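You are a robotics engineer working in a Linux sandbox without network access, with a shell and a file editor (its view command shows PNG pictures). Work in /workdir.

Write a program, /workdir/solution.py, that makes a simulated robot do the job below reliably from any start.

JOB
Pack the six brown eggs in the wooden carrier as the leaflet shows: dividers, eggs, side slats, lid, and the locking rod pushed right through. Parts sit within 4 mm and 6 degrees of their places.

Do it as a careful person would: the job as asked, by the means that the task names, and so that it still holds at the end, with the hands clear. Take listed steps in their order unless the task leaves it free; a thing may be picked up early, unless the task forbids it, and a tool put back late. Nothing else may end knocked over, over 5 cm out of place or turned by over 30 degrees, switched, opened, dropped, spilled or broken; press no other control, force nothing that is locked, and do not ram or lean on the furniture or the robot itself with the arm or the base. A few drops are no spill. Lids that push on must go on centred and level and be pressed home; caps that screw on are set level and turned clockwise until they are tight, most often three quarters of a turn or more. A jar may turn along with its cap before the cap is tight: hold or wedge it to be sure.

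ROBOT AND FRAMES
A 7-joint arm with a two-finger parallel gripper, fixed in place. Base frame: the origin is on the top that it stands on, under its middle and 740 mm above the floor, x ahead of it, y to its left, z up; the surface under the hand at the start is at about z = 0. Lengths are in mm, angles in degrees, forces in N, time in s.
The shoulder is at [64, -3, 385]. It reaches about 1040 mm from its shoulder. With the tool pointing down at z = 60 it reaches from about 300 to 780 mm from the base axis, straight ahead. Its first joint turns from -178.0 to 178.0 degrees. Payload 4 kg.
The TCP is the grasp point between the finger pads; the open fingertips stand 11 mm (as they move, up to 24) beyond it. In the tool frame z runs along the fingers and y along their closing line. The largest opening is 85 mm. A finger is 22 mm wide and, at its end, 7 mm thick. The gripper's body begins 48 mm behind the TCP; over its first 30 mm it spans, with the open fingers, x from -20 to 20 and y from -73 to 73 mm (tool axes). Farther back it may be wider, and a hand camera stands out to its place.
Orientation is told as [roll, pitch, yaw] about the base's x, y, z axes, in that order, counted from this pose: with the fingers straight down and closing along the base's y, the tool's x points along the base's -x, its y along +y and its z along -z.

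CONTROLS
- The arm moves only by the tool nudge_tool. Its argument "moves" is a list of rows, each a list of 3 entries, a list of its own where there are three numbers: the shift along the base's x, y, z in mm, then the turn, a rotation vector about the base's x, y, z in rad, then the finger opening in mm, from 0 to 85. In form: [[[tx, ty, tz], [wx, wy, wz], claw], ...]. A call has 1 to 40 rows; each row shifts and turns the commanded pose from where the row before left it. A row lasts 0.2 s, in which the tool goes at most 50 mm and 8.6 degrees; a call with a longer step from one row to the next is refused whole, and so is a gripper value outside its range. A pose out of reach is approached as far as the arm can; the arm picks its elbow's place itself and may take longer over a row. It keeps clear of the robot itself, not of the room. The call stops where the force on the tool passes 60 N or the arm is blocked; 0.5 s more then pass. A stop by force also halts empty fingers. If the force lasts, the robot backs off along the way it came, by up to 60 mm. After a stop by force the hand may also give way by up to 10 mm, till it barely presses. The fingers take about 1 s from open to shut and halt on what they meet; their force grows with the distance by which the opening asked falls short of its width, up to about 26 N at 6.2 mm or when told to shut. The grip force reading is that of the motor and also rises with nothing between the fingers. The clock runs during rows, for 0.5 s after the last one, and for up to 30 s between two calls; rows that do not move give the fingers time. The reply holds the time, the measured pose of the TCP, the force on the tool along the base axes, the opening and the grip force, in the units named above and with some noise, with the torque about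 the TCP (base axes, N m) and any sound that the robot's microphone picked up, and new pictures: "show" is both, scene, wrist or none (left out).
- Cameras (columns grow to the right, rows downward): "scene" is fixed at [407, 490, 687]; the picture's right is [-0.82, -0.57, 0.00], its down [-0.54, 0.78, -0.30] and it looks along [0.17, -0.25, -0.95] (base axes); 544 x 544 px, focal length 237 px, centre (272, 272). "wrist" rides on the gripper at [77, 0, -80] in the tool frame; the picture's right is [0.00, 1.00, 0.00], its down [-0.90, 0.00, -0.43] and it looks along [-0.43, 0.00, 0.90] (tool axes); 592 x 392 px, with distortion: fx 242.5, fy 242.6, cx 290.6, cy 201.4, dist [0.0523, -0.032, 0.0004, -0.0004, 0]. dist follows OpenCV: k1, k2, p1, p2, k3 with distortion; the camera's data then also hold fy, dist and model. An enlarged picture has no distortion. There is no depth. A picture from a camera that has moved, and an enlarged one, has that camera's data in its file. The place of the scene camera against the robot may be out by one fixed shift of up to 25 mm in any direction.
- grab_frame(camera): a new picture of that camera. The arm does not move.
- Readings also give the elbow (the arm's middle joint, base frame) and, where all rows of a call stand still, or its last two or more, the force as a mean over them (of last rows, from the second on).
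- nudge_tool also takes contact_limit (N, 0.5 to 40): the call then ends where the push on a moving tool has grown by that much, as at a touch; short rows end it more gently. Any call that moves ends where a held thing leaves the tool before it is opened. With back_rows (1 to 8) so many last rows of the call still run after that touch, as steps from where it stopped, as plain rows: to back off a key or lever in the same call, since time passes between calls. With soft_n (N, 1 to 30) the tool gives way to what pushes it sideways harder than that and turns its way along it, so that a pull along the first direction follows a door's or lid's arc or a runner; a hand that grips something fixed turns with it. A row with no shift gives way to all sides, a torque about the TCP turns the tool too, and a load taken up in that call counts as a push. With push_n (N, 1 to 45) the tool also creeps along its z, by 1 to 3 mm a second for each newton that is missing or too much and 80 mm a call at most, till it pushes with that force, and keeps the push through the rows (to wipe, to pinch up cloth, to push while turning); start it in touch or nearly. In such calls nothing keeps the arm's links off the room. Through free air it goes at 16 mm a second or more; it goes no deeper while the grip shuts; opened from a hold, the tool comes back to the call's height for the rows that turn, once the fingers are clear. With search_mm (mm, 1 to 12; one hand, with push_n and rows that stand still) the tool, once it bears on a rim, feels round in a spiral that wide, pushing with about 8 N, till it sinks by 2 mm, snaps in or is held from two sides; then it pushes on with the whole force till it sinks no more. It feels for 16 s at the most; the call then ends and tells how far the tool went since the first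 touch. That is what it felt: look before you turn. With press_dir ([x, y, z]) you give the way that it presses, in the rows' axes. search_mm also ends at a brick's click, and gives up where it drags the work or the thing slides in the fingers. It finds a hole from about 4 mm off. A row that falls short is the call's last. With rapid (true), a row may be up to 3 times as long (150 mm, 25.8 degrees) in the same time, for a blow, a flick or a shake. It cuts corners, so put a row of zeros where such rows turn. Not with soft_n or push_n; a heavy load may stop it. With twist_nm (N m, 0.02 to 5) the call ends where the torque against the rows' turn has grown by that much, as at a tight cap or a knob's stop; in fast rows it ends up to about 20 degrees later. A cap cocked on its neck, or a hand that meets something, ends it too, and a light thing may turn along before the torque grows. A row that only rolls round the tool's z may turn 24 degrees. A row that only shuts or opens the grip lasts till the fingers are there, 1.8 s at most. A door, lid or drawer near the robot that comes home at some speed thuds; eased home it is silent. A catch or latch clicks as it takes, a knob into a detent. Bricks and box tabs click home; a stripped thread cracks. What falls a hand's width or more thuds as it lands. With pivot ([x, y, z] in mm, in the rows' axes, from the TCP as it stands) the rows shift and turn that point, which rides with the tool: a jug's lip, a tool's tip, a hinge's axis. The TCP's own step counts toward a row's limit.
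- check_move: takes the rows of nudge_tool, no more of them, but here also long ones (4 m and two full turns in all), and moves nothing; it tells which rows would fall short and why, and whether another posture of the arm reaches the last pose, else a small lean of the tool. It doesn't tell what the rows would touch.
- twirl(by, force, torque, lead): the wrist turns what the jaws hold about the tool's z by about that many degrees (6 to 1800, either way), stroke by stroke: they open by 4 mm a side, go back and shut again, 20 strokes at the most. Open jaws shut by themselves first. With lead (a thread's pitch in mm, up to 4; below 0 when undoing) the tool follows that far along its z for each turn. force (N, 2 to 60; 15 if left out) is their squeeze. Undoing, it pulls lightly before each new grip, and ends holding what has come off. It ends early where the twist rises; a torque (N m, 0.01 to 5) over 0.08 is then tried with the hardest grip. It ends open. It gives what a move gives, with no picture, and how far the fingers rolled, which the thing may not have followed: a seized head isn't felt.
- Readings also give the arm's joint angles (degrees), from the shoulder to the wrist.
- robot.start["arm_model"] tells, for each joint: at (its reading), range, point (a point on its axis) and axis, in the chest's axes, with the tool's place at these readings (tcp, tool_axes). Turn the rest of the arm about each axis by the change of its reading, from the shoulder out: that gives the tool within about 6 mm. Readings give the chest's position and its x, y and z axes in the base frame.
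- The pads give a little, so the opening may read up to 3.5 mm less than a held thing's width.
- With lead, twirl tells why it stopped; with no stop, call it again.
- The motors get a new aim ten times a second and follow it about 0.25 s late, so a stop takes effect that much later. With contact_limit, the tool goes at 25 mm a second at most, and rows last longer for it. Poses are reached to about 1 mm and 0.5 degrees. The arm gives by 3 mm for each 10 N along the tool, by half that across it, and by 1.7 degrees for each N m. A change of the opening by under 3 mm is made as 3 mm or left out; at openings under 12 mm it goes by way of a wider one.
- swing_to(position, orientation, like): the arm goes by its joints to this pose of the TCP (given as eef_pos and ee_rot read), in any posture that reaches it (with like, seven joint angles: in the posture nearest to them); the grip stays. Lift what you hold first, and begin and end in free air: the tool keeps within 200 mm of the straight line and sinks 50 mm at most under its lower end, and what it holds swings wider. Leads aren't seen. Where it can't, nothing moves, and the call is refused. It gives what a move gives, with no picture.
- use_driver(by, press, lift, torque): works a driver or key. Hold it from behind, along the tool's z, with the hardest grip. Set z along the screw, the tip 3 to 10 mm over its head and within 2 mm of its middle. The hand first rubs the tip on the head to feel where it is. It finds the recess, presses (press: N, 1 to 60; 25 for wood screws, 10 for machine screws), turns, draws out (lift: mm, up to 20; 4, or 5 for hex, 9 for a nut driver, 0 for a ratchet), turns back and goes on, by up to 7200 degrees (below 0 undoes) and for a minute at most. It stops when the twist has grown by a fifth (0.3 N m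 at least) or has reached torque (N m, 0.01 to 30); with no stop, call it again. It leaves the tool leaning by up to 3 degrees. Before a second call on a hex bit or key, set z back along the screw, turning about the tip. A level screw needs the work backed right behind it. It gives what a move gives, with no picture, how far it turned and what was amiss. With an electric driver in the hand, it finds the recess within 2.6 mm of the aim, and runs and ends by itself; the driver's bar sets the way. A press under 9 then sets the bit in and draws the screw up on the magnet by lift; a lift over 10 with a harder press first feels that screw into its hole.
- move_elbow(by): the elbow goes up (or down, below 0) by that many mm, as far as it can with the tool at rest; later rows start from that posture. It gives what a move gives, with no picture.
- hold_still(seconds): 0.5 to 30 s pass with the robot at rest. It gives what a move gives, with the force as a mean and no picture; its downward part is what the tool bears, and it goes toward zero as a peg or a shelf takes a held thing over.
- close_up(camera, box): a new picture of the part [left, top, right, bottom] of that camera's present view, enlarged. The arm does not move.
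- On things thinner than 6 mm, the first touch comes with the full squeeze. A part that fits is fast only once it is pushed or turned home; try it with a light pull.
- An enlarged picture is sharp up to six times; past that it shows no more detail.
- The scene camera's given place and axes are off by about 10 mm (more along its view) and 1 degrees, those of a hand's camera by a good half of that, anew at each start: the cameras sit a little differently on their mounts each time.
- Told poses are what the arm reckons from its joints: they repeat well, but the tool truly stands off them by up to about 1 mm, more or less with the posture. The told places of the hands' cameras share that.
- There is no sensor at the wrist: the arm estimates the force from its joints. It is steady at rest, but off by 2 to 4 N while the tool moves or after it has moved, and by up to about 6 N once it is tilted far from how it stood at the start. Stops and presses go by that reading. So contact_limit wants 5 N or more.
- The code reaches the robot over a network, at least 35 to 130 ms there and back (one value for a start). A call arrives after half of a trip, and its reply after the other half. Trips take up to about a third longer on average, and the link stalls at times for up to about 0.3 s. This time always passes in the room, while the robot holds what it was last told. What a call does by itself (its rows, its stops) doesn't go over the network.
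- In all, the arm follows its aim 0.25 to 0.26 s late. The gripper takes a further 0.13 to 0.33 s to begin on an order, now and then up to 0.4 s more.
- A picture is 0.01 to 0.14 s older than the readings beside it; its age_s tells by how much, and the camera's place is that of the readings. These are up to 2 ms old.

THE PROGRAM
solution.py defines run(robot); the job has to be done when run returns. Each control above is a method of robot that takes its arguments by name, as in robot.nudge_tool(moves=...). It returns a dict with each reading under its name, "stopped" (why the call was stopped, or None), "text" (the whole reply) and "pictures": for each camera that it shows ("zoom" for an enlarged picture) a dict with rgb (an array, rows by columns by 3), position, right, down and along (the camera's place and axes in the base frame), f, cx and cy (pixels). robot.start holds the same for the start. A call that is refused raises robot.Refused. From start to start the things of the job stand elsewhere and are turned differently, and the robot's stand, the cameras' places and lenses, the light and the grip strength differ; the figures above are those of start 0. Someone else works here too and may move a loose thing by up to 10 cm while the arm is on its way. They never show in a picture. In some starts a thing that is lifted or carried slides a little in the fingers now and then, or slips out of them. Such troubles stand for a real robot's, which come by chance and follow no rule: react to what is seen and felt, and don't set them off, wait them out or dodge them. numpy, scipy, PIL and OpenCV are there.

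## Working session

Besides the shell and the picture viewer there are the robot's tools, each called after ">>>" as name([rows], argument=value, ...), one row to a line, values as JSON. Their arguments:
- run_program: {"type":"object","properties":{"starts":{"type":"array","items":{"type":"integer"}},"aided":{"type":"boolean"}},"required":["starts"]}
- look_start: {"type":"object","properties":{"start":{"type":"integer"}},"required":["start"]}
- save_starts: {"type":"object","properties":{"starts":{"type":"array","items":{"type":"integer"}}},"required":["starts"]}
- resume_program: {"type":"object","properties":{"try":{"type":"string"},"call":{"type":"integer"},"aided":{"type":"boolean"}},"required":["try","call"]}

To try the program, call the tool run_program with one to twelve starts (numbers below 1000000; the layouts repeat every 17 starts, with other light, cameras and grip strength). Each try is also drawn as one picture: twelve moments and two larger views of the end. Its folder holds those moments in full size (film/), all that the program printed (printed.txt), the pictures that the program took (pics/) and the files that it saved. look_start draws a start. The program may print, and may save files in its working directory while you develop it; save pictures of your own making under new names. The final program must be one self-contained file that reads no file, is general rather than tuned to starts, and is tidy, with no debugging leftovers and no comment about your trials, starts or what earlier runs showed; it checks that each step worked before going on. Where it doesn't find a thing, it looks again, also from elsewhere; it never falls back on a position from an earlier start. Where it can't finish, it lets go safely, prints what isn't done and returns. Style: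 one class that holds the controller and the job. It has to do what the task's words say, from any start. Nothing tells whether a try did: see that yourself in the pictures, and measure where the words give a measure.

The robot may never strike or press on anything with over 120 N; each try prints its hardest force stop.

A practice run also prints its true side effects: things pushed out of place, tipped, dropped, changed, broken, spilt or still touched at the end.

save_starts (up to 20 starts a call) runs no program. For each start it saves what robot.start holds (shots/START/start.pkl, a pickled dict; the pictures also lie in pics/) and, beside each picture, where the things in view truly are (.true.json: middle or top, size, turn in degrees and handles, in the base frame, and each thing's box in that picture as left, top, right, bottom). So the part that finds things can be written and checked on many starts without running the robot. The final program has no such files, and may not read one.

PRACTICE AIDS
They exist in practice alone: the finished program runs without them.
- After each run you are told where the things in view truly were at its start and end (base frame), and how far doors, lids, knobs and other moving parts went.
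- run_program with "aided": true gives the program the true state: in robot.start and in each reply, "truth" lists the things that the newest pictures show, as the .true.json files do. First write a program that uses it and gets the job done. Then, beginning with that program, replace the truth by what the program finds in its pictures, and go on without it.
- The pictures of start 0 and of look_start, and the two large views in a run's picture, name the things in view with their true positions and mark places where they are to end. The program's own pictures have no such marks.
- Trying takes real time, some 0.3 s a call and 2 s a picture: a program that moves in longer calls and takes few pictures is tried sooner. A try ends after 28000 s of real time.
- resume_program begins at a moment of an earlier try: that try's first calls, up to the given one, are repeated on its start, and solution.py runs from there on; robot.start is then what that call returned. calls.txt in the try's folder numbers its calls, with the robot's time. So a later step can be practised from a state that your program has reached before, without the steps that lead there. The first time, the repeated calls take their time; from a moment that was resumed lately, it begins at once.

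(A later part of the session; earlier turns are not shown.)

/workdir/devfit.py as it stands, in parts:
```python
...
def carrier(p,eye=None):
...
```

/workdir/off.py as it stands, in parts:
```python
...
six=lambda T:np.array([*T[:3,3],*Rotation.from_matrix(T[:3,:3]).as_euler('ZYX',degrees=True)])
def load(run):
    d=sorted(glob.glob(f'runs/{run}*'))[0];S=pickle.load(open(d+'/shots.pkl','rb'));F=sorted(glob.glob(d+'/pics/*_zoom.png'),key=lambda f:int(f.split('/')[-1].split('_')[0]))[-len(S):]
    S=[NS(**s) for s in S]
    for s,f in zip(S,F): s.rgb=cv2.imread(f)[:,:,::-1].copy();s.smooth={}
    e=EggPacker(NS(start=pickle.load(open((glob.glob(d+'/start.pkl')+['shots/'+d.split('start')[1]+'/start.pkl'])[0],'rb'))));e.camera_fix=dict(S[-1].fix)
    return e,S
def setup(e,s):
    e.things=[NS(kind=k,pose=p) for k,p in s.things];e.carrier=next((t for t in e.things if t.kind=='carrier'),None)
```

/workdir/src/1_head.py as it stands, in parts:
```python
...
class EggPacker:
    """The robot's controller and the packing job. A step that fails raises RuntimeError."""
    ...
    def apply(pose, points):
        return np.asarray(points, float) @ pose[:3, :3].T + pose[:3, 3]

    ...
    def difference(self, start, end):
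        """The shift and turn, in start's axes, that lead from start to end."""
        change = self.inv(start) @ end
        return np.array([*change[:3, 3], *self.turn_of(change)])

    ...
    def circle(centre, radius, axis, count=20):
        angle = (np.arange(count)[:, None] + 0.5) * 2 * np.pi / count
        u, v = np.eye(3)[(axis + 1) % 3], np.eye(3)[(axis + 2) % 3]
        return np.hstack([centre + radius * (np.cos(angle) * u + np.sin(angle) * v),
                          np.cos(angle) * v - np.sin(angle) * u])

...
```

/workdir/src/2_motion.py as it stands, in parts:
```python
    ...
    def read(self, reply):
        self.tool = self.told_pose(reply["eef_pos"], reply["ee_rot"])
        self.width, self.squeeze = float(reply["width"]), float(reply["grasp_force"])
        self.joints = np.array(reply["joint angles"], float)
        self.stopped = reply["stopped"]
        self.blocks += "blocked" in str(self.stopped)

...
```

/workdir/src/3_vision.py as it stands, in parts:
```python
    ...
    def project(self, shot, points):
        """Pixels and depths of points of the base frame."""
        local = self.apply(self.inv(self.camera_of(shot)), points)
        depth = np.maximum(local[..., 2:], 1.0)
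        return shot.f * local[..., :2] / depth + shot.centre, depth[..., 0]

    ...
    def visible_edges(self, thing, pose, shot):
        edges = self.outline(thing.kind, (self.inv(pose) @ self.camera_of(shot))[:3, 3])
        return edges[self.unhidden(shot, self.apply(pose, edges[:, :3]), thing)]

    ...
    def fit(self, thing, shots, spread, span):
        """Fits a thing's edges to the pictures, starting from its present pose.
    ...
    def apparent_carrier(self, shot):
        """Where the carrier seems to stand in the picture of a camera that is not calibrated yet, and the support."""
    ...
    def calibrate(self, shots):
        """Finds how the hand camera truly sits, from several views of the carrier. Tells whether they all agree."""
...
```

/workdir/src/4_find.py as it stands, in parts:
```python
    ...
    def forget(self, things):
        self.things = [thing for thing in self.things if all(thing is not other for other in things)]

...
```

```bash
cd /workdir; cat src/3_vision.py; cat off.py
```

```text
    # ---------------------------------------------------------------- pictures

    @staticmethod
    def told_camera(picture):
        out = np.eye(4)
        axes = np.column_stack([picture["right"], picture["down"], picture["along"]])
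        out[:3, :3] = Rotation.from_matrix(axes).as_matrix()
        out[:3, 3] = picture["position"]
        return out

    def camera_of(self, shot):
        return shot.told @ self.camera_fix[shot.camera]

    def project(self, shot, points):
        """Pixels and depths of points of the base frame."""
        local = self.apply(self.inv(self.camera_of(shot)), points)
        depth = np.maximum(local[..., 2:], 1.0)
        return shot.f * local[..., :2] / depth + shot.centre, depth[..., 0]

    def shoot(self, points=None, camera="wrist"):
        """A picture, enlarged as far as it still shows these points."""
        view = self.views[camera]
        size = np.array(view["rgb"].shape[1::-1], float)
        middle, half = size / 2, size / 2
        told = self.tool @ self.mount if camera == "wrist" else self.told_camera(view)
        if points is not None:
            local = self.apply(self.inv(told @ self.camera_fix[camera]), points)
            pixels = view["f"] * local[:, :2] / np.maximum(local[:, 2:], 10) + (view["cx"], view["cy"])
            low, high = np.clip(pixels.min(0) - 12, 0, size), np.clip(pixels.max(0) + 12, 0, size)
            half = size / 2 * np.clip(((high - low) / size).max(), 1 / 6, 1)
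            middle = np.clip((low + high) / 2, half, size - half)
        box = [int(round(value)) for value in (*(middle - half), *(middle + half))]
        picture = self.robot.close_up(camera=camera, box=box)["pictures"]["zoom"]
        if self.held:
            self.held.pose = self.tool @ self.held.in_hand
        return SimpleNamespace(camera=camera, rgb=np.asarray(picture["rgb"]), f=picture["f"], smooth={},
                               centre=np.array([picture["cx"], picture["cy"]]) - 0.5,
                               told=told, tool=self.tool, opening=self.width)

    def in_picture(self, shot, points):
        pixels, depth = self.project(shot, points)
        return (depth > 15) & (pixels > 3).all(1) & (pixels < np.array(shot.rgb.shape[1::-1]) - 4).all(1)

    def unhidden(self, shot, points, without=None):
        """Which points lie in the picture with neither the hand nor another known thing before them."""
        seen = self.in_picture(shot, points)
        hand = self.hand_boxes(shot.opening)
        solids = [(shot.tool, hand[hand[:, 0, 1] < 60] if shot.camera == "wrist" else hand, 1.5)]
        solids += [(thing.pose, self.shapes[thing.kind].boxes, -0.3) for thing in self.things if thing is not without]
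        eye = self.camera_of(shot)[:3, 3]
        for pose, boxes, margin in solids:
            back = self.inv(pose)
            seen[seen] = ~self.behind(boxes, self.apply(back, points[seen]), self.apply(back, eye), margin)
        return seen

    def visible_edges(self, thing, pose, shot):
        edges = self.outline(thing.kind, (self.inv(pose) @ self.camera_of(shot))[:3, 3])
        return edges[self.unhidden(shot, self.apply(pose, edges[:, :3]), thing)]

    @staticmethod
    def greenness(colours):
        return 400 * (colours[..., 1:2] - colours[..., :1]) / (colours[..., 1:2] + colours[..., :1] + 40)

    def green_tones(self, colours):
        """What tells a green part from its ground: mainly its hue, and its brightness where the light bleaches that."""
        return np.concatenate([self.greenness(colours), 70 * np.log(colours[..., 1:2].clip(0) + 40)], axis=-1)

    def scan_edges(self, kind, edges, pose, shot, span):
        """Measures the contrast across each edge, for span mm to both sides of where it should be.

        The slopes tell how the edges move in the picture with the pose and with the thing's thickness.
        """
        points = edges[:, :3]
        pixels, depth = self.project(shot, self.apply(pose, points))
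        along = self.project(shot, self.apply(pose, points + 0.1 * edges[:, 3:]))[0] - pixels
        length = np.linalg.norm(along, axis=1) + 1e-9
        along /= length[:, None]
        normal = along[:, ::-1] * (1, -1)
        scale = shot.f / depth
        step = np.maximum(span * scale, 3.0) / 12
        blur = max(0.7, round(float(np.median(step)) * 1.4) / 2)
        if blur not in shot.smooth:
            shot.smooth[blur] = cv2.GaussianBlur(shot.rgb.astype(np.float32), (0, 0), blur)
        across = (step[:, None] * np.arange(-13, 14))[:, :, None] * normal[:, None]
        colours = 0
        for aside in (-1.3 * blur, 0, 1.3 * blur):
            grid = ((pixels + aside * along)[:, None] + across).astype(np.float32)
            colours += cv2.remap(shot.smooth[blur], grid, None, cv2.INTER_CUBIC, borderMode=cv2.BORDER_REPLICATE) / 3
        if kind in GREEN:
            tones = self.green_tones(colours)
            gain = maximum_filter1d(self.colour_map(kind, colours[:, 1:-1]), 2 * int(3 * blur / np.median(step)) + 3)
        else:
            tones, gain = colours, 160 / (colours[:, 1:-1].max(2) + 40)
        contrast = gain * np.linalg.norm(tones[:, 2:] - tones[:, :-2], axis=2)
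        contrast *= ((length > 0.03 * scale) * np.hypot(blur, 1) / step)[:, None]
        moved = [self.apply(self.twist(0.01 * unit), points) for unit in np.eye(6)]
        moved.append(points + np.sign(points) * (0, 0.01, 0))
        slopes = [((self.project(shot, self.apply(pose, each))[0] - pixels) * normal).sum(1) / 0.01 for each in moved]
        return SimpleNamespace(points=points, pixels=pixels, normal=normal, scale=scale, step=step,
                               contrast=contrast, light=colours.sum(2), slopes=np.column_stack(slopes))

    @staticmethod
    def nearest_edges(scan):
        """For each scan line its likeliest edge: offset in pixels, weight, and how far the light falls there.

        Blur makes the bright side of an edge look larger, in proportion to that fall.
        """
        contrast = scan.contrast
        inner = contrast[:, 1:-1]
        peaks = (inner >= contrast[:, 2:]) & (inner > contrast[:, :-2])
        score = peaks * inner * np.exp(-0.5 * (np.arange(-11, 12) / 7) ** 2)
        best, row = score.argmax(1) + 1, np.arange(len(contrast))
        before, peak, after = contrast[row, best - 1], contrast[row, best], contrast[row, best + 1]
        between = 0.5 * (before - after) / np.minimum(before - 2 * peak + after, -1e-6)
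        aside = np.ceil(2 / scan.step).astype(int)
        near, far = (scan.light[row, np.clip(best + 1 + side * aside, 0, 26)] for side in (-1, 1))
        offset = (best - 12 + np.clip(between, -0.5, 0.5)) * scan.step
        return offset, np.clip(peak / 45, 0, 1) * peaks.any(1), (near - far) / (near + far + 5)

    @staticmethod
    def joined(scans):
        return SimpleNamespace(**{key: np.concatenate([vars(scan)[key] for scan in scans]) for key in vars(scans[0])})

    @staticmethod
    def best_trial(scan, spread, span):
        """Of many small changes of pose, the one that lays the edges on the most contrast."""
        sway = np.abs(scan.slopes[:, :6] / scan.scale[:, None])
        limit = np.minimum(spread, 0.8 * span / (np.percentile(sway, 97, axis=0) + 1e-6))
        rows = np.arange(0, len(scan.step), len(scan.step) // 700 + 1)
        worth = scan.contrast / (scan.contrast + 40)

        def best(trials):
            columns = np.rint(trials * limit @ (scan.slopes / scan.step[:, None])[rows, :6].T).astype(int)
            return trials[(worth[rows, np.clip(columns + 12, 0, 24)].sum(1) - (trials ** 2).sum(1)).argmax()]

        cloud = np.random.default_rng(0).uniform(-1, 1, (2000, 6))
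        cloud[0] = 0
        trial = best(cloud)
        for size in (0.5, 0.25):
            trial = best(np.clip(trial + size * cloud[:500], -1, 1))
            for unit in np.eye(6):
                trial = best(np.clip(trial + np.linspace(-2, 2, 81)[:, None] * unit, -1, 1))
        return trial

    def fit(self, thing, shots, spread, span):
        """Fits a thing's edges to the pictures, starting from its present pose.

        spread tells how far it may be off along and about its own axes, and span how far (mm) an
        edge may be from its place. Gives the pose and the share of the edges that were found.
        """
        pose, spread = thing.pose, np.array(spread, float)
        stages = [(span * 0.55 ** k, True) for k in range(8) if span * 0.55 ** k > 1.6]
        support = 0.0
        for stage, (reach, coarse) in enumerate(stages + [(1.6, False), (1.0, False), (0.7, False)]):
            if stage <= len(stages):
                edges = [(self.visible_edges(thing, pose, shot), shot) for shot in shots]
            scans = [self.scan_edges(thing.kind, rows, pose, shot, reach) for rows, shot in edges if len(rows) > 5]
            if not scans:
                return thing.pose, 0.0
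            scan = self.joined(scans)
            if coarse:
                pose = pose @ self.twist(self.best_trial(scan, spread * 0.6 ** stage, reach))
                continue
            offset, weight, fall = self.nearest_edges(scan)
            offset -= self.bloom * fall
            noise = np.hypot(0.35, 0.2 * reach * scan.scale)
            # The thickness and each picture's place are left a little free, so that they do not bend the pose.
            slopes = np.hstack([scan.slopes, block_diag(*[each.normal * each.scale[:, None] for each in scans])])
            freedom = np.array([*spread, 0.2, *np.repeat([0.05] + [0.3] * (len(scans) - 1), 2)])
            gone, change = np.zeros((2, len(freedom)))
            gone[:6] = self.difference(thing.pose, pose)
            for slack in (3, 2, 1.5, 1, 1):
                miss = (offset - slopes @ change) / noise
                trust = (0.15 * weight ** 2 / noise ** 2 / (1 + (miss / slack) ** 2))[:, None] * slopes
                change = np.linalg.solve(trust.T @ slopes + np.diag(freedom ** -2),
                                         trust.T @ offset - gone / freedom ** 2)
            pose = pose @ self.twist(change[:6])
            support = float(np.mean((np.abs(miss) < 2.2) & (weight > 0.25)))
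        return pose, support

    def uncalibrate(self):
        self.carrier = None
        self.camera_fix = {"wrist": np.eye(4), "scene": np.eye(4)}
        self.bloom = 0.7

    def apparent_carrier(self, shot):
        """Where the carrier seems to stand in the picture of a camera that is not calibrated yet, and the support."""
        self.forget([self.carrier])
        yaws = self.yaw_of(self.carrier.pose) + np.arange(-3, 4, 1.5)
        found = self.search("carrier", shot, SEEMING_RESTS, self.middle_of(self.carrier), 100, yaws)
        seeming = self.thing("carrier", found[0][1] if found else self.carrier.pose)
        for span in (6, 4, 2):
            seeming.pose, support = self.fit(seeming, [shot], (15, 15, 15, 1, 1, 1.5), span)
        self.things.append(self.carrier)
        return seeming.pose, support

    def calibrate(self, shots):
        """Finds how the hand camera truly sits, from several views of the carrier. Tells whether they all agree."""
        matches = []
        for shot in shots:
            pose, support = self.apparent_carrier(shot)
            if support > 0.5:
                scan = self.scan_edges("carrier", self.visible_edges(self.carrier, pose, shot), pose, shot, 1.0)
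                matches.append((shot, scan, *self.nearest_edges(scan)))
        if len(matches) < len(shots) - 1:
            return False

        def misses(values):
            self.camera_fix["wrist"] = self.twist(values[:6])
            out = [values / freedom]
            for (shot, scan, offset, weight, fall), arm_error in zip(matches, values[13:].reshape(-1, 3)):
                points = self.apply(self.carrier.pose @ self.twist(values[6:12]), scan.points) + arm_error
                miss = ((self.project(shot, points)[0] - scan.pixels) * scan.normal).sum(1) - offset + values[12] * fall
                miss *= weight / np.hypot(0.3, 0.15 * scan.scale)
                out.append(0.3 * miss / (1 + miss ** 2) ** 0.25)
            return np.concatenate(out)

        freedom = np.array([8, 8, 8, 1, 1, 1, 20, 20, 0.3, 0.03, 0.03, 5, 1] + [0.3] * 3 * len(matches))
        values = least_squares(misses, np.zeros(len(freedom))).x
        self.camera_fix["wrist"] = self.twist(values[:6])
        self.carrier.pose = self.carrier.pose @ self.twist(values[6:12])
        self.bloom = values[12]
        return all(self.fit(self.carrier, [shot], (0.5, 0.5, 0.5, 0.1, 0.1, 0.2), 1.6)[1] > 0.5 for shot, *_ in matches)

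    def calibrate_scene(self):
        """Finds how the scene camera truly sits, from its view of the carrier. Tells whether it saw it."""
        for margin in (55, 15):
            shot = self.scene_shot(self.carrier, margin)
            pose, support = self.apparent_carrier(shot)
            self.camera_fix["scene"] = self.inv(shot.told) @ self.carrier.pose @ self.inv(pose) @ self.camera_of(shot)
        return support > 0.55

    def scene_shot(self, thing, margin=10):
        corners = self.corners_of(thing)
        return self.shoot(np.vstack([corners - margin, corners + margin]), "scene")

    def viewpoint(self, point, heading, distance, tilt=25.0, lowest=0.0):
        """A pose within reach from which the hand camera looks at the point, as near as may be to that asked."""
        options = product((0, -30, 30, -60, 60, 180), range(-48, 41, 8), range(-32, 33, 8))
        for turn, lean, roll in sorted(options, key=lambda option: np.abs(option) @ (0.5, 1, 1.6)):
            tool = self.hand((0, 0, 0), heading + turn, tilt + lean, roll)
            ray = (tool @ self.mount)[:3, :3] @ (0, -0.08, 1)
            tool[:3, 3] = point - (tool @ self.mount)[:3, 3] - distance * ray
            tool[:3, 3] += max(0.0, lowest - tool[2, 3]) * ray / ray[2]
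            outside = np.linalg.norm(tool[:2, 3] - self.shoulder[:2]) > 175
            if outside and self.reachable(tool) and self.clearance(tool, self.width, self.held) > 15:
                return tool
        raise RuntimeError(f"no view of {np.round(point)} is within reach")

    def look_at(self, thing, heading, distance, tilt=25.0, aside=0.0):
        point = self.middle_of(thing) + aside * self.pose(yaw=heading)[:3, 1]
        self.travel(self.viewpoint(point, heading, distance, tilt))
        return self.shoot(self.corners_of(thing))

import pickle,time,numpy as np,glob,sys
from types import SimpleNamespace as NS
exec(''.join(open(f).read() for f in sorted(glob.glob('src/[0-9]*.py'))))
np.set_printoptions(suppress=True,precision=2,linewidth=200)
six=lambda T:np.array([*T[:3,3],*Rotation.from_matrix(T[:3,:3]).as_euler('ZYX',degrees=True)])
def load(run):
    d=sorted(glob.glob(f'runs/{run}*'))[0];S=pickle.load(open(d+'/shots.pkl','rb'));F=sorted(glob.glob(d+'/pics/*_zoom.png'),key=lambda f:int(f.split('/')[-1].split('_')[0]))[-len(S):]
    S=[NS(**s) for s in S]
    for s,f in zip(S,F): s.rgb=cv2.imread(f)[:,:,::-1].copy();s.smooth={}
    e=EggPacker(NS(start=pickle.load(open((glob.glob(d+'/start.pkl')+['shots/'+d.split('start')[1]+'/start.pkl'])[0],'rb'))));e.camera_fix=dict(S[-1].fix)
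    return e,S
def setup(e,s):
    e.things=[NS(kind=k,pose=p) for k,p in s.things];e.carrier=next((t for t in e.things if t.kind=='carrier'),None)
```

```bash
cd /workdir; sed -n 1,330p runs/034_start120/printed.txt | grep -E "CAL|RESULT|TRUTH egg c|fit carrier|noted|Trouble" | sed -E 's/  */ /g; s/ ev 0.00//; s/(\.[0-9])[0-9]+/\1/g; s/\[ /[/g' | cut -c1-160 | head -50
```

```text
 noted carrier [458.8 45.2 -3.7 51.3 -0.6 -0.4 ]
CAL True [-3.1 -0.0 -4.0 0.3 0.3 -0.4] [454.1 45.3 -0.6 51.1 -0.0 -0.0]
CAL scene 16 0.9
CAL scene 17 0.8
 fit carrier [18] see_carrier sup 0.8 d[-2.5 -0.4 -0.3 -0.2 0.0 -0.0] -> [452.9 43.1 -0.9 50.8 -0.0 -0.0] 
 noted rack [329.5 -173.9 -1.2 49.1 -0.0 -0.0]
 noted slat [268.6 -121.3 8.6 49.1 -0. -0.1]
 noted slat [298.8 -148.3 8.4 49.0 -0.0 -1.1]
 noted long [329.1 -174.0 8.2 49.0 -0. -0.2]
 noted short [358.9 -200.3 8.5 49.0 -0.0 1.2]
 noted short [390.4 -226.7 8.6 49.0 -0.0 -1.6]
 fit carrier [24, 25, 26] see_carrier sup 0.7 d[2.2 -0.3 -0.1 0.2 0. -0.0] -> [454.6 44.5 -0.1 51.1 0. -0.0] 
 fit carrier [27, 28, 29] see_carrier sup 0.7 d[-0.5 0.6 -0.8 0.0 0.0 -0.0] -> [453.7 44.5 -0.8 51.2 0.0 -0.0] 
 fit carrier [30, 31] see_carrier sup 0.7 d[-1.6 -0.7 -0.1 -0.1 0.0 -0. ] -> [453.2 42.7 -0.1 51.1 0.0 -0. ] 
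RESULT long [0.4 -0.4 2.2 0.0 -0.0 -0.2] call 102
 fit carrier [34, 35, 36] see_carrier sup 0.6 d[2.6 2.9 -0.6 0.1 0. 0.0] -> [452.6 46.7 -0.6 51.2 0. 0.0] 
 fit carrier [37, 38, 39] see_carrier sup 0.6 d[-0.5 0.5 -0.6 0.0 0.0 0.0] -> [451.8 46.6 -0.6 51.2 0.0 0.0] 
 fit carrier [40, 41, 42] see_carrier sup 0.5 d[-0.3 -2.5 0.3 -0.1 0. -0. ] -> [453.6 44.8 0.3 51.1 0. -0. ] 
 fit carrier [40, 41, 42] see_carrier sup 0.3 d[-0.1 0. -0.1 0.2 -0. 0. ] -> [436.7 27.8 -0.1 51.5 -0. 0. ] 
 fit carrier [40, 41, 42] see_carrier sup 0.2 d[-0.4 1.2 0.4 -0.0 -0. -0. ] -> [469.3 32.1 0.4 51.2 -0. -0. ] 
 fit carrier [40, 41, 42] see_carrier sup 0.3 d[-0.2 0.1 0.1 0.1 -0. 0. ] -> [440.3 32.4 0.1 51.4 -0. 0. ] 
 fit carrier [40, 41, 42] see_carrier sup 0.3 d[-0.4 3.0 0.2 -0.3 0. 0. ] -> [463.2 37. 0.2 50.9 0. 0. ] 
 fit carrier [40, 41, 42] see_carrier sup 0.3 d[1.5 0.1 0.1 -0.1 0. 0.0] -> [445.2 38.5 0.1 51.1 0. 0.0] 
 fit carrier [40, 41, 42] see_carrier sup 0.3 d[-0.4 2.1 0.1 -0.1 0. -0. ] -> [459.2 40.2 0.1 51.1 0. -0. ] 
 fit carrier [40, 41, 42] see_carrier sup 0.5 d[3.1 -0.4 -1.3 0.0 0.0 0.0] -> [450.4 44.1 -1.3 51.3 0.0 0.0] 
 fit carrier [40, 41, 42] see_carrier sup 0.5 d[-0.3 3.4 0.3 -0.1 0. -0. ] -> [453.6 44.7 0.3 51.1 0. -0. ] 
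 fit carrier [40, 41, 42] see_carrier sup 0.3 d[-0.8 -0.2 -0.0 -0.4 -0. -0.0] -> [455.3 50.4 -0.0 50.8 -0. -0.0] 
 fit carrier [40, 41, 42] see_carrier sup 0.4 d[-0.4 -2.0 0.4 -0.1 -0. -0. ] -> [448.5 48.8 0.4 51.1 -0. -0. ] 
 fit carrier [40, 41, 42] see_carrier sup 0.3 d[-1.7 0.3 -0.1 0.2 -0. 0. ] -> [458.0 54.8 -0.1 51.5 -0. 0. ] 
 fit carrier [40, 41, 42] see_carrier sup 0.4 d[-0.6 -3.7 0.5 -0.1 0. -0. ] -> [445.0 51.3 0.5 51.1 0. -0. ] 
 fit carrier [40, 41, 42] see_carrier sup 0.3 d[-1.4 0.1 0.0 -0.0 0. -0. ] -> [462.1 59.6 0.0 51.1 0. -0. ] 
 fit carrier [40, 41, 42] see_carrier sup 0.3 d[-0.5 -2.4 0.2 -0.0 0. -0. ] -> [439.4 55.9 0.2 51.2 0. -0. ] 
 fit carrier [40, 41, 42] see_carrier sup 0.3 d[-3.0 0.1 -0.0 0.1 -0. 0.0] -> [464.8 63.1 -0.0 51.4 -0. 0.0] 
 fit carrier [40, 41, 42] see_carrier sup 0.2 d[-0.0 -1.4 -0.1 0.0 -0. 0. ] -> [434.2 60.7 -0.1 51.3 -0. 0. ] 
 fit carrier [43, 44, 45] see_carrier sup 0.5 d[-0.2 -0.0 0.4 0. 0. -0. ] -> [453.5 44.5 0.4 51.1 0. -0. ] 
 fit carrier [43, 44, 45] see_carrier sup 0.2 d[-0.9 -0.6 -0.2 0.2 0. -0. ] -> [438.5 25.0 -0.2 51.4 0. -0. ] 
 fit carrier [43, 44, 45] see_carrier sup 0.2 d[0.0 3.7 0.2 0.0 0. 0. ] -> [469.5 32.1 0.2 51.2 0. 0. ] 
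 fit carrier [43, 44, 45] see_carrier sup 0.3 d[0.0 2.2 -0.1 0.2 0. 0. ] -> [440.7 32.2 -0.1 51.4 0. 0. ] 
 fit carrier [43, 44, 45] see_carrier sup 0.2 d[-0.1 2.1 0.2 -0.2 0. -0. ] -> [465.9 34.7 0.2 50.9 0. -0. ] 
 fit carrier [43, 44, 45] see_carrier sup 0.3 d[1.4 -0.6 0.1 -0.0 0. -0.0] -> [447.5 36.2 0.1 51.1 0. -0.0] 
 fit carrier [43, 44, 45] see_carrier sup 0.3 d[-0.1 3.9 0.3 -0.4 0. -0.0] -> [459.8 39.6 0.3 50.7 0. -0.0] 
 fit carrier [43, 44, 45] see_carrier sup 0.5 d[3.2 1.9 -1.3 0.1 0.0 0.0] -> [450.4 43.8 -1.3 51.3 0.0 0.0] 
 fit carrier [43, 44, 45] see_carrier sup 0.3 d[-0.2 1.2 0.1 0.0 0.0 0. ] -> [457.1 41.6 0.1 51.2 0.0 0. ] 
 fit carrier [43, 44, 45] see_carrier sup 0.5 d[-4.8 1.5 -0.9 -0.0 -0.0 0.0] -> [453.1 46.6 -0.9 51.1 -0.0 0.0] 
 fit carrier [43, 44, 45] see_carrier sup 0.5 d[-0.8 -3.7 -0.2 0.1 0.0 0. ] -> [451.3 45.6 -0.2 51.2 0.0 0. ] 
 fit carrier [43, 44, 45] see_carrier sup 0.3 d[-2.2 2.5 0.0 0.3 0.0 0. ] -> [457.8 54.0 0.0 51.4 0.0 0. ] 
 fit carrier [43, 44, 45] see_carrier sup 0.4 d[-0.2 -2.2 0.3 -0.1 0. -0. ] -> [445.8 50.7 0.3 51.0 0. -0. ] 
 fit carrier [43, 44, 45] see_carrier sup 0.3 d[-0.2 2.1 -0.4 0.0 0. 0. ] -> [463.1 59.9 -0.4 51.2 0. 0. ] 
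 fit carrier [43, 44, 45] see_carrier sup 0.3 d[0.7 -0.8 -0.3 -0.0 -0. 0. ] -> [440.7 56.1 -0.3 51.1 -0. 0. ] 
 fit carrier [43, 44, 45] see_carrier sup 0.3 d[-2.2 1.8 -0.2 -0.4 0. 0. ] -> [465.9 62.9 -0.2 50.7 0. 0. ] 
```

```bash
cd /workdir; cat > tmp/cal.py <<'EOF'
import sys; sys.path.insert(0,'.')
exec(open('off.py').read())
def load_first(run,n=40):
    d=sorted(glob.glob(f'runs/{run}*'))[0];S=pickle.load(open(d+'/shots.pkl','rb'));F=sorted(glob.glob(d+'/pics/*_zoom.png'),key=lambda f:int(f.split('/')[-1].split('_')[0]))
    print(len(S),len(F))
    S=[NS(**s) for s in S[:n]]
    for s,f in zip(S,F): s.rgb=cv2.imread(f)[:,:,::-1].copy();s.smooth={}
    e=EggPacker(NS(start=pickle.load(open(d+'/start.pkl','rb'))))
    return e,S
if __name__=='__main__':
    e,S=load_first(sys.argv[1])
    for s in S[:20]: print(s.id,s.camera,s.call,[k for k,p in s.things],[ (t['centre'],t['yaw']) for t in s.truth if t['name']=='egg carrier'])
    k=next(i for i,s in enumerate(S) if s.camera=='scene' and not np.allclose(s.fix['wrist'],np.eye(4)))
    shots=S[k-6:k]
    setup(e,shots[0])
    for t in e.things: t.seat=None
    for s in shots:
        p,sup=e.apparent_carrier(s); print(s.id,six(p),round(sup,2))
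    print(e.calibrate(shots),six(e.camera_fix['wrist']),six(e.carrier.pose),e.bloom)
    for s in shots:
        p,sup=e.fit(e.carrier,[s],(4,4,4,.3,.3,1),5); print(s.id,e.difference(e.carrier.pose,p),round(sup,2),e.fit(e.carrier, [s], (0.5, 0.5, 0.5, 0.1, 0.1, 0.2), 1.6)[1])
EOF
python3 tmp/cal.py 034_start120
```

```text
2529 2529
0 wrist 4 ['stand'] [([451.0, 47.0, 64.0], 51.0)]
1 wrist 6 ['stand'] [([451.0, 47.0, 64.0], 51.0)]
2 wrist 8 ['stand'] [([451.0, 47.0, 64.0], 51.0)]
3 wrist 11 ['stand'] [([451.0, 47.0, 64.0], 51.0)]
4 wrist 14 ['stand'] [([451.0, 47.0, 64.0], 51.0)]
5 wrist 17 ['stand'] [([451.0, 47.0, 64.0], 51.0)]
6 wrist 20 ['stand'] [([451.0, 47.0, 64.0], 51.0)]
7 wrist 22 ['stand'] [([451.0, 47.0, 64.0], 51.0)]
8 wrist 26 ['stand'] [([451.0, 47.0, 64.0], 51.0)]
9 wrist 31 ['stand'] [([451.0, 47.0, 64.0], 51.0)]
10 wrist 35 ['stand', 'carrier'] [([451.0, 47.0, 64.0], 51.0)]
11 wrist 37 ['stand', 'carrier'] [([451.0, 47.0, 64.0], 51.0)]
12 wrist 40 ['stand', 'carrier'] [([451.0, 47.0, 64.0], 51.0)]
13 wrist 43 ['stand', 'carrier'] [([451.0, 47.0, 64.0], 51.0)]
14 wrist 47 ['stand', 'carrier'] [([451.0, 47.0, 64.0], 51.0)]
15 wrist 51 ['stand', 'carrier'] [([451.0, 47.0, 64.0], 51.0)]
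16 scene 55 ['stand', 'carrier'] [([451.0, 47.0, 64.0], 51.0)]
17 scene 56 ['stand', 'carrier'] [([451.0, 47.0, 64.0], 51.0)]
18 wrist 60 ['stand', 'carrier'] [([451.0, 47.0, 64.0], 51.0)]
19 wrist 65 ['stand', 'carrier'] [([451.0, 47.0, 64.0], 51.0)]
10 [452.49  37.66 -23.63  51.39  -0.58  -0.67] 0.43
11 [453.72  43.84  -5.91  51.16  -0.33  -1.02] 0.75
12 [455.05  44.07  -5.59  51.48  -0.57  -0.45] 0.82
13 [454.58  44.76  -3.79  51.47  -0.52  -0.51] 0.84
14 [455.58  47.18  -5.19  51.41  -0.31   0.05] 0.75
15 [456.1   43.65  -5.2   51.3   -0.11  -0.33] 0.88
True [-3.14 -0.03 -4.04  0.31  0.37 -0.45] [454.15  45.34  -0.65  51.17  -0.03  -0.06] 0.7897530070022181
10 [ 1.22 -1.69 -0.29 -0.5   0.06  0.03] 0.72 0.716295427901524
11 [-0.7  -0.93 -0.76 -0.25 -0.21 -0.07] 0.74 0.7299435028248588
12 [ 0.56  0.72  0.13  0.05 -0.09  0.07] 0.82 0.8110539845758354
13 [ 0.84  0.51  0.19 -0.   -0.07  0.05] 0.83 0.8343949044585988
14 [ 1.19  0.14 -0.27 -0.47 -0.23  0.1 ] 0.76 0.7497005988023953
15 [-1.4  -1.22 -0.36 -0.63  0.28 -0.11] 0.88 0.8686605981794538
```

```bash
cd /workdir; cat > tmp/cal2.py <<'EOF'
import pickle,glob,re,numpy as np
np.set_printoptions(suppress=True,precision=1,linewidth=200)
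seen=set()
for d in sorted(glob.glob('runs/0[123][0-9]_*'),reverse=True):
    st=d.split('start')[1]
    if st in seen or int(d[5:8])<19: continue
    try: S=pickle.load(open(d+'/shots.pkl','rb'))
    except Exception: continue
    L=open(d+'/printed.txt').read().split('\n')
    c=[i for i,l in enumerate(L) if l.startswith('CAL True')]
    if not c: continue
    a=[np.array(x.split(),float) for x in re.findall(r'\[([^\]]*)\]',L[c[-1]])]
    k=next((i for i,s in enumerate(S) if s['held']),None)
    T=[t for t in S[k]['truth'] if t['name']=='egg carrier'] if k else []
    seen.add(st)
    F=[np.array(re.findall(r'-> \[([^\]]*)\]',l)[0].split(),float) for l in L[c[-1]:] if l.startswith('  fit carrier') and float(l.split('sup ')[1][:4])>0.62][:30]
    F=np.array(F)
    print(d[5:],a[0],'cal-true',(a[1][:2]-T[0]['centre'][:2]) if T else None,'first',F[0,:2]-a[1][:2],'sd of steps',np.diff(F[:,:2],axis=0).std(0))
EOF
python3 tmp/cal2.py
```

```text
034_start126 [-6.5 -2.5 -0.2  0.  -0.1  0.2] cal-true [ 0.2 -0.4] first [ 0. -0.] sd of steps [0.2 0.2]
034_start125 [-1.3 -2.1 -5.8  0.   0.1  0.4] cal-true [ 0.5 -0.6] first [-0.3 -0. ] sd of steps [0.3 0.3]
034_start124 [-6.8 -0.  -2.5 -0.1 -0.2  0. ] cal-true [ 0.1 -0.4] first [-0.3  0.1] sd of steps [0.2 0.3]
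034_start123 [  3.5   0.8 -11.6   0.4  -0.9   0.6] cal-true [ 0.3 -1. ] first [-0.3  0.3] sd of steps [0.3 0.3]
034_start122 [ 2.4 -0.9  7.4  0.   0.2 -0.5] cal-true [-0.4 -0.2] first [ 0.  -0.2] sd of steps [0.2 0.3]
034_start121 [-5.2  4.1 -5.3 -0.6  0.5  0.3] cal-true [ 0.1 -0.5] first [-0.3  0.2] sd of steps [0.2 0.2]
034_start120 [-3.1 -0.  -4.   0.3  0.4 -0.5] cal-true [ 3.1 -1.7] first [-1.2 -2.2] sd of steps [0.9 1.4]
034_start114 [-5.7  2.9  1.8  0.4 -0.4  0. ] cal-true [ 0.3 -0.8] first [-0.1  0.4] sd of steps [0.2 0.3]
033_start115 [2.8 1.9 2.5 0.1 0.3 0.2] cal-true [-0.4 -0.6] first [0.2 0.3] sd of steps [1.  2.1]
033_start112 [ 0.2 -5.9 -3.9  0.5 -0.3  0.3] cal-true [-0.   0.1] first [-0.1 -0.2] sd of steps [2.1 2.1]
033_start110 [-4.4  7.8  6.4 -0.1 -0.2  0.6] cal-true [-0.8 -0.7] first [-0.6  0. ] sd of steps [2.6 1.1]
031_start119 [ 4.3 -1.8  1.9  0.1 -0.1 -0.2] cal-true [0.2 0.2] first [-0.4 -0.3] sd of steps [0.3 0.3]
031_start109 [-5.9 -2.6  0.3 -0.2  0.   0. ] cal-true [0.1 0. ] first [ 0.  -0.2] sd of steps [0.3 0.3]
027_start43 [ 3.1 -4.2  3.4 -0.4 -0.1  0.3] cal-true [-0.4  0. ] first [0.3 0. ] sd of steps [0.2 0.2]
027_start20 [  0.5  -2.3 -19.1   0.   -0.2  -0.1] cal-true [-1.   0.1] first [-0.1 -0.1] sd of steps [0.3 0.3]
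027_start10 [ 0.9  0.7  8.1  0.5 -0.1  0.5] cal-true [ 0.6 -0. ] first [ 0.1 -0.1] sd of steps [0.3 0.2]
026_start17 [-1.  -4.2 -6.3  0.5  0.2  0.2] cal-true [ 0.6 -0.2] first [-0.6 -0.5] sd of steps [0.2 0.4]
025_start42 [ 0.8  1.6 -5.   0.   0.1 -0.1] cal-true [ 0.2 -1. ] first [-0.6 -0. ] sd of steps [0.3 0.5]
025_start107 [-5.2  1.1  8.  -0.5 -0.4  0. ] cal-true [ 0.8 -0.6] first [0.  0.1] sd of steps [0.2 0.4]
025_start102 [ 1.4 -4.7 12.2 -0.1 -0.4 -0.3] cal-true [-0.1  0.2] first [-0.1  0.5] sd of steps [0.3 0.3]
024_start9 [-4.1 -1.8 -8.9  0.1 -0.  -0.3] cal-true [-0.6  0.3] first [-0.2 -0.1] sd of steps [0.3 0.3]
024_start7 [-5.1  1.5  2.6 -0.5 -0.3 -0.5] cal-true [0.  0.2] first [-0.1  0. ] sd of steps [0.3 0.3]
024_start5 [  1.5   5.3 -13.9   0.4  -0.1   0. ] cal-true [ 0.3 -0.4] first [-0.6  0.3] sd of steps [0.4 0.3]
024_start2 [ 3.7 -1.9 -6.   0.3  0.5  0.2] cal-true [ 0.  -0.4] first [-0.3 -0.3] sd of steps [0.2 0.3]
024_start16 [ 0.9  0.6  2.1  0.6 -0.6  0.2] cal-true [0.4 0.4] first [-0.4  0.1] sd of steps [0.3 0.3]
024_start14 [-0.9 -1.5  7.4 -0.4 -0.1 -0.6] cal-true [0.1 1.2] first [0.5 0.2] sd of steps [0.7 0.7]
024_start12 [-3.5 -0.7 -3.5  0.5 -0.4  0.3] cal-true [ 0.6 -0.9] first [-0.2 -0. ] sd of steps [0.2 0.3]
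024_start0 [-3.9  1.5  5.8  0.3  0.4 -0.4] cal-true [1.1 0.7] first [ 0.  -0.8] sd of steps [0.2 0.5]
023_start106 [-3.5 -0.2  2.2 -0.3  0.1  0.9] cal-true None first [-0.1 -0.5] sd of steps [0.3 0.4]
023_start105 [-0.8 -4.2  0.8  0.   0.   0.1] cal-true None first [ 0.3 -0.3] sd of steps [0.3 0.3]
023_start104 [ 2.3 -1.7  8.1  0.3  0.3  0.1] cal-true None first [-0.2 -0.6] sd of steps [0.2 0.3]
023_start103 [ 0.5  1.6  1.9  0.3  0.  -0.1] cal-true None first [-0.3 -0.4] sd of steps [0.2 0.3]
022_start55 [ 0.  -2.1  3.  -0.4  0.8 -0.1] cal-true [ 1.8 -0.5] first [ 0.1 -0.7] sd of steps [0.4 0.3]
022_start50 [ 2.6  0.  -9.2 -0.  -0.3 -0.8] cal-true [ 1.  -0.3] first [-0.4 -0.6] sd of steps [0.2 0.4]
022_start44 [-2.2  1.2 -0.6  0.3 -0.  -0.3] cal-true [ 0.7 -0.3] first [ 0.1 -0.1] sd of steps [0.2 0.3]
022_start40 [ 0.3 -1.1 -1.4  0.3  0.1  0.4] cal-true [ 0.1 -0.5] first [-0.2  0.2] sd of steps [0.5 0.6]
021_start54 [  0.3  -6.1 -16.6   0.    0.1  -0.3] cal-true [-0.6 -0.2] first [-0.7  0.1] sd of steps [0.3 0.2]
021_start53 [-0.2  4.5 -2.1  0.1 -0.2 -0.2] cal-true [-0.7 -0.8] first [-0.2  0.7] sd of steps [0.4 0.4]
021_start52 [ 2.5 -0.  -3.7 -0.2 -0.1  0.4] cal-true None first [0.1 0. ] sd of steps [0.2 0.3]
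021_start51 [-6.4 -2.6 -7.3 -0.1  0.1  0.1] cal-true [ 0.3 -0.3] first [-0.2 -0.2] sd of steps [0.3 0.3]
020_start49 [ 3.4  0.7 -4.1  0.5 -0.1  0.7] cal-true [-0.1  0.4] first [-0.5 -0.3] sd of steps [0.3 0.3]
020_start48 [-1.6 -3.3 -6.5  0.   0.1  0. ] cal-true [ 0.2 -0.2] first [-0. -0.] sd of steps [0.3 0.5]
020_start47 [-6.7  9.1  7.9 -0.   0.2  0.1] cal-true [-0.2  1.1] first [0.1 0. ] sd of steps [0.3 0.3]
020_start46 [-6.   7.2 -8.8  0.2  0.5  0.7] cal-true [ 0.1 -0.5] first [ 0.1 -0.2] sd of steps [0.3 0.3]
020_start45 [ 3.5 -3.3 -5.2  0.2 -0.2 -0.2] cal-true [-0.4 -0.3] first [-0.3 -0.1] sd of steps [0.3 0.2]
019_start6 [-1.   1.9  1.4  0.  -0.5 -0.1] cal-true [-0.2 -0.3] first [-0.2 -0.4] sd of steps [0.3 0.4]
019_start41 [-4.4 -3.4  2.8  0.4 -0.1  0.5] cal-true [0.5 0. ] first [-0.6 -0.1] sd of steps [0.3 0.3]
019_start13 [-6.7 -5.6 -7.6  0.1  0.2  0.1] cal-true [-0.   0.5] first [0.2 0.3] sd of steps [0.3 0.2]
```

```bash
cd /workdir; cat > tmp/cal3.py <<'EOF'
import sys; sys.path.insert(0,'tmp')
from cal import *
e,S=load_first('034_start120')
shots=S[10:16]; setup(e,shots[0])
for t in e.things: t.seat=None
ims=[]
for s in shots:
    p,sup=e.apparent_carrier(s)
    e.forget([e.carrier]); ed=e.visible_edges(e.carrier,p,s); e.things.append(e.carrier)
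    print(len(ed), len(e.visible_edges(e.carrier,p,s)), s.rgb.shape, s.f)
    im=s.rgb[:,:,::-1].copy()
    for u in e.project(s,e.apply(p,ed[:,:3]))[0]: cv2.circle(im,(int(round(u[0])),int(round(u[1]))),0,(0,0,255),-1)
    ims.append(cv2.resize(im,(592,392)))
cv2.imwrite('tmp/m.jpg',np.vstack([np.hstack(ims[:3]),np.hstack(ims[3:])]),[1,88])
for it in range(3):
    print(e.calibrate(shots),six(e.camera_fix['wrist']),six(e.carrier.pose),e.bloom)
    for s in shots+[S[18]]:
        p,sup=e.fit(e.carrier,[s],(4,4,4,.3,.3,1),5); print(s.id,e.difference(e.carrier.pose,p),round(sup,2))
EOF
python3 tmp/cal3.py
```

```text
2529 2529
855 855 (393, 592, 3) 423.7
885 885 (393, 592, 3) 350.8
780 780 (393, 592, 3) 435.2
785 785 (393, 592, 3) 437.7
808 808 (393, 592, 3) 333.2
780 780 (393, 592, 3) 262.4
True [-3.14 -0.03 -4.04  0.31  0.37 -0.45] [454.15  45.34  -0.65  51.17  -0.03  -0.06] 0.7897530070022181
10 [ 1.22 -1.69 -0.29 -0.5   0.06  0.03] 0.72
11 [-0.7  -0.93 -0.76 -0.25 -0.21 -0.07] 0.74
12 [ 0.56  0.72  0.13  0.05 -0.09  0.07] 0.82
13 [ 0.84  0.51  0.19 -0.   -0.07  0.05] 0.83
14 [ 1.19  0.14 -0.27 -0.47 -0.23  0.1 ] 0.76
15 [-1.4  -1.22 -0.36 -0.63  0.28 -0.11] 0.88
18 [-2.77 -0.85 -0.69 -0.5   0.35 -0.31] 0.88
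True [-2.96 -0.4  -3.38  0.27  0.32 -0.53] [454.43  45.42  -1.35  51.2   -0.06  -0.1 ] 0.848990935082605
10 [ 0.84 -1.18 -0.28 -0.39  0.1   0.02] 0.72
11 [-0.58 -0.57 -0.69 -0.2  -0.27 -0.09] 0.74
12 [ 0.39  0.95 -0.02  0.16 -0.1   0.06] 0.82
13 [ 0.72  0.83  0.28  0.09 -0.1   0.05] 0.83
14 [ 0.67  0.14 -0.21 -0.44 -0.15  0.09] 0.76
15 [-1.71 -1.02 -0.39 -0.53  0.36 -0.11] 0.88
18 [-3.   -0.6  -0.69 -0.41  0.41 -0.3 ] 0.88
True [-2.91 -0.45 -2.79  0.27  0.31 -0.49] [454.5   45.42  -1.99  51.2   -0.09  -0.14] 0.844571036872176
10 [ 0.86 -1.14 -0.26 -0.36  0.08  0.02] 0.72
11 [-0.55 -0.45 -0.66 -0.19 -0.23 -0.08] 0.74
12 [ 0.34  0.89 -0.    0.16 -0.09  0.07] 0.81
13 [ 0.69  0.79  0.33  0.1  -0.09  0.05] 0.83
14 [ 0.65  0.36 -0.07 -0.27 -0.19  0.11] 0.76
15 [-1.67 -0.96 -0.35 -0.49  0.36 -0.12] 0.88
18 [-2.83 -0.54 -0.66 -0.36  0.41 -0.3 ] 0.88
```

View /workdir/tmp/m.jpg

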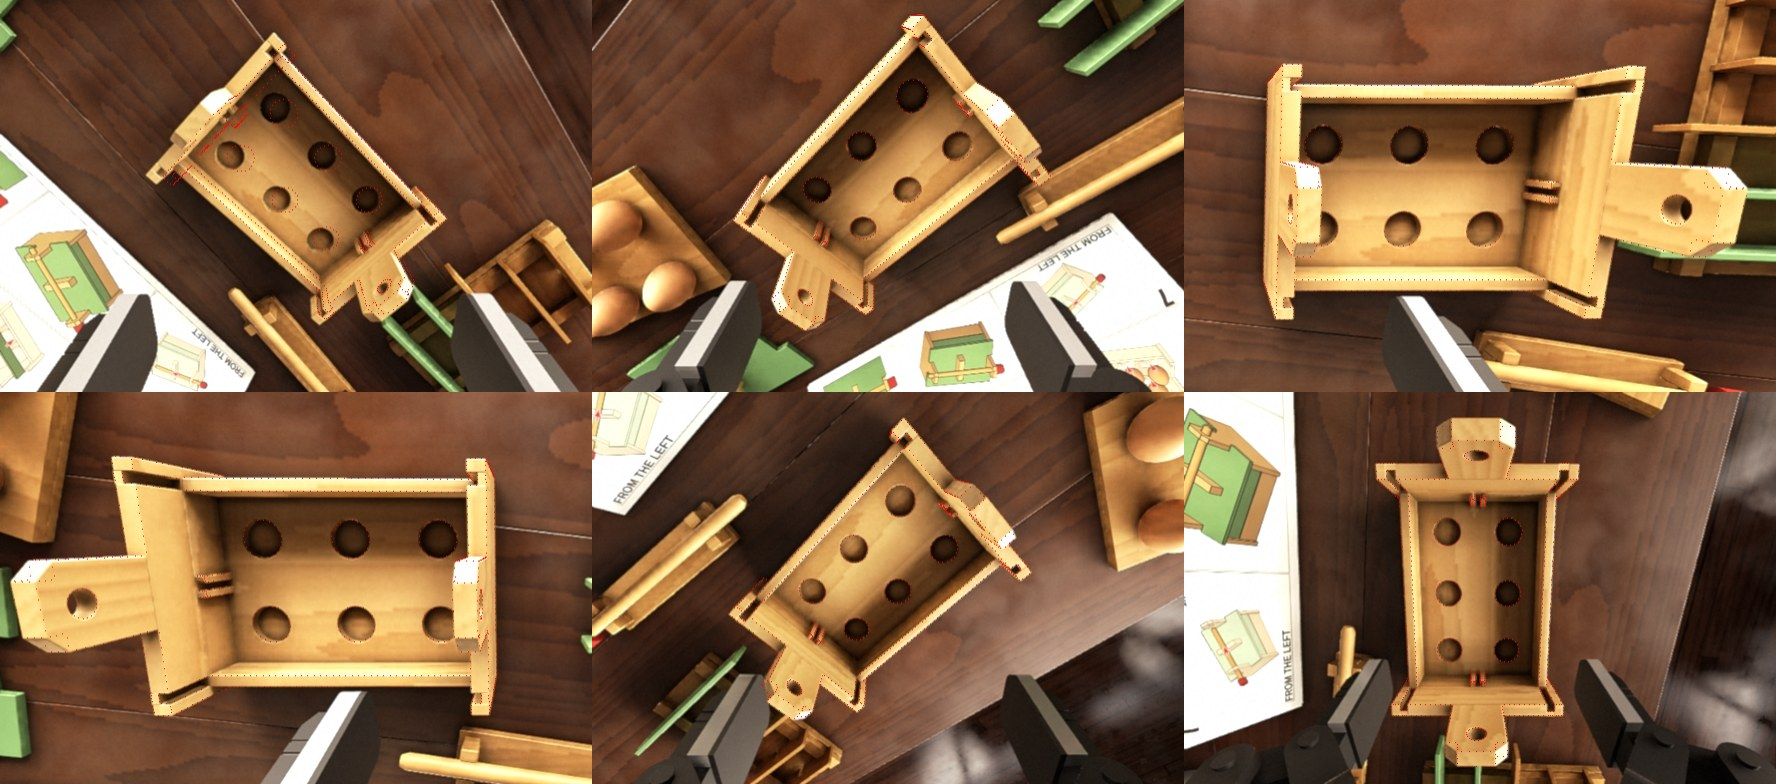

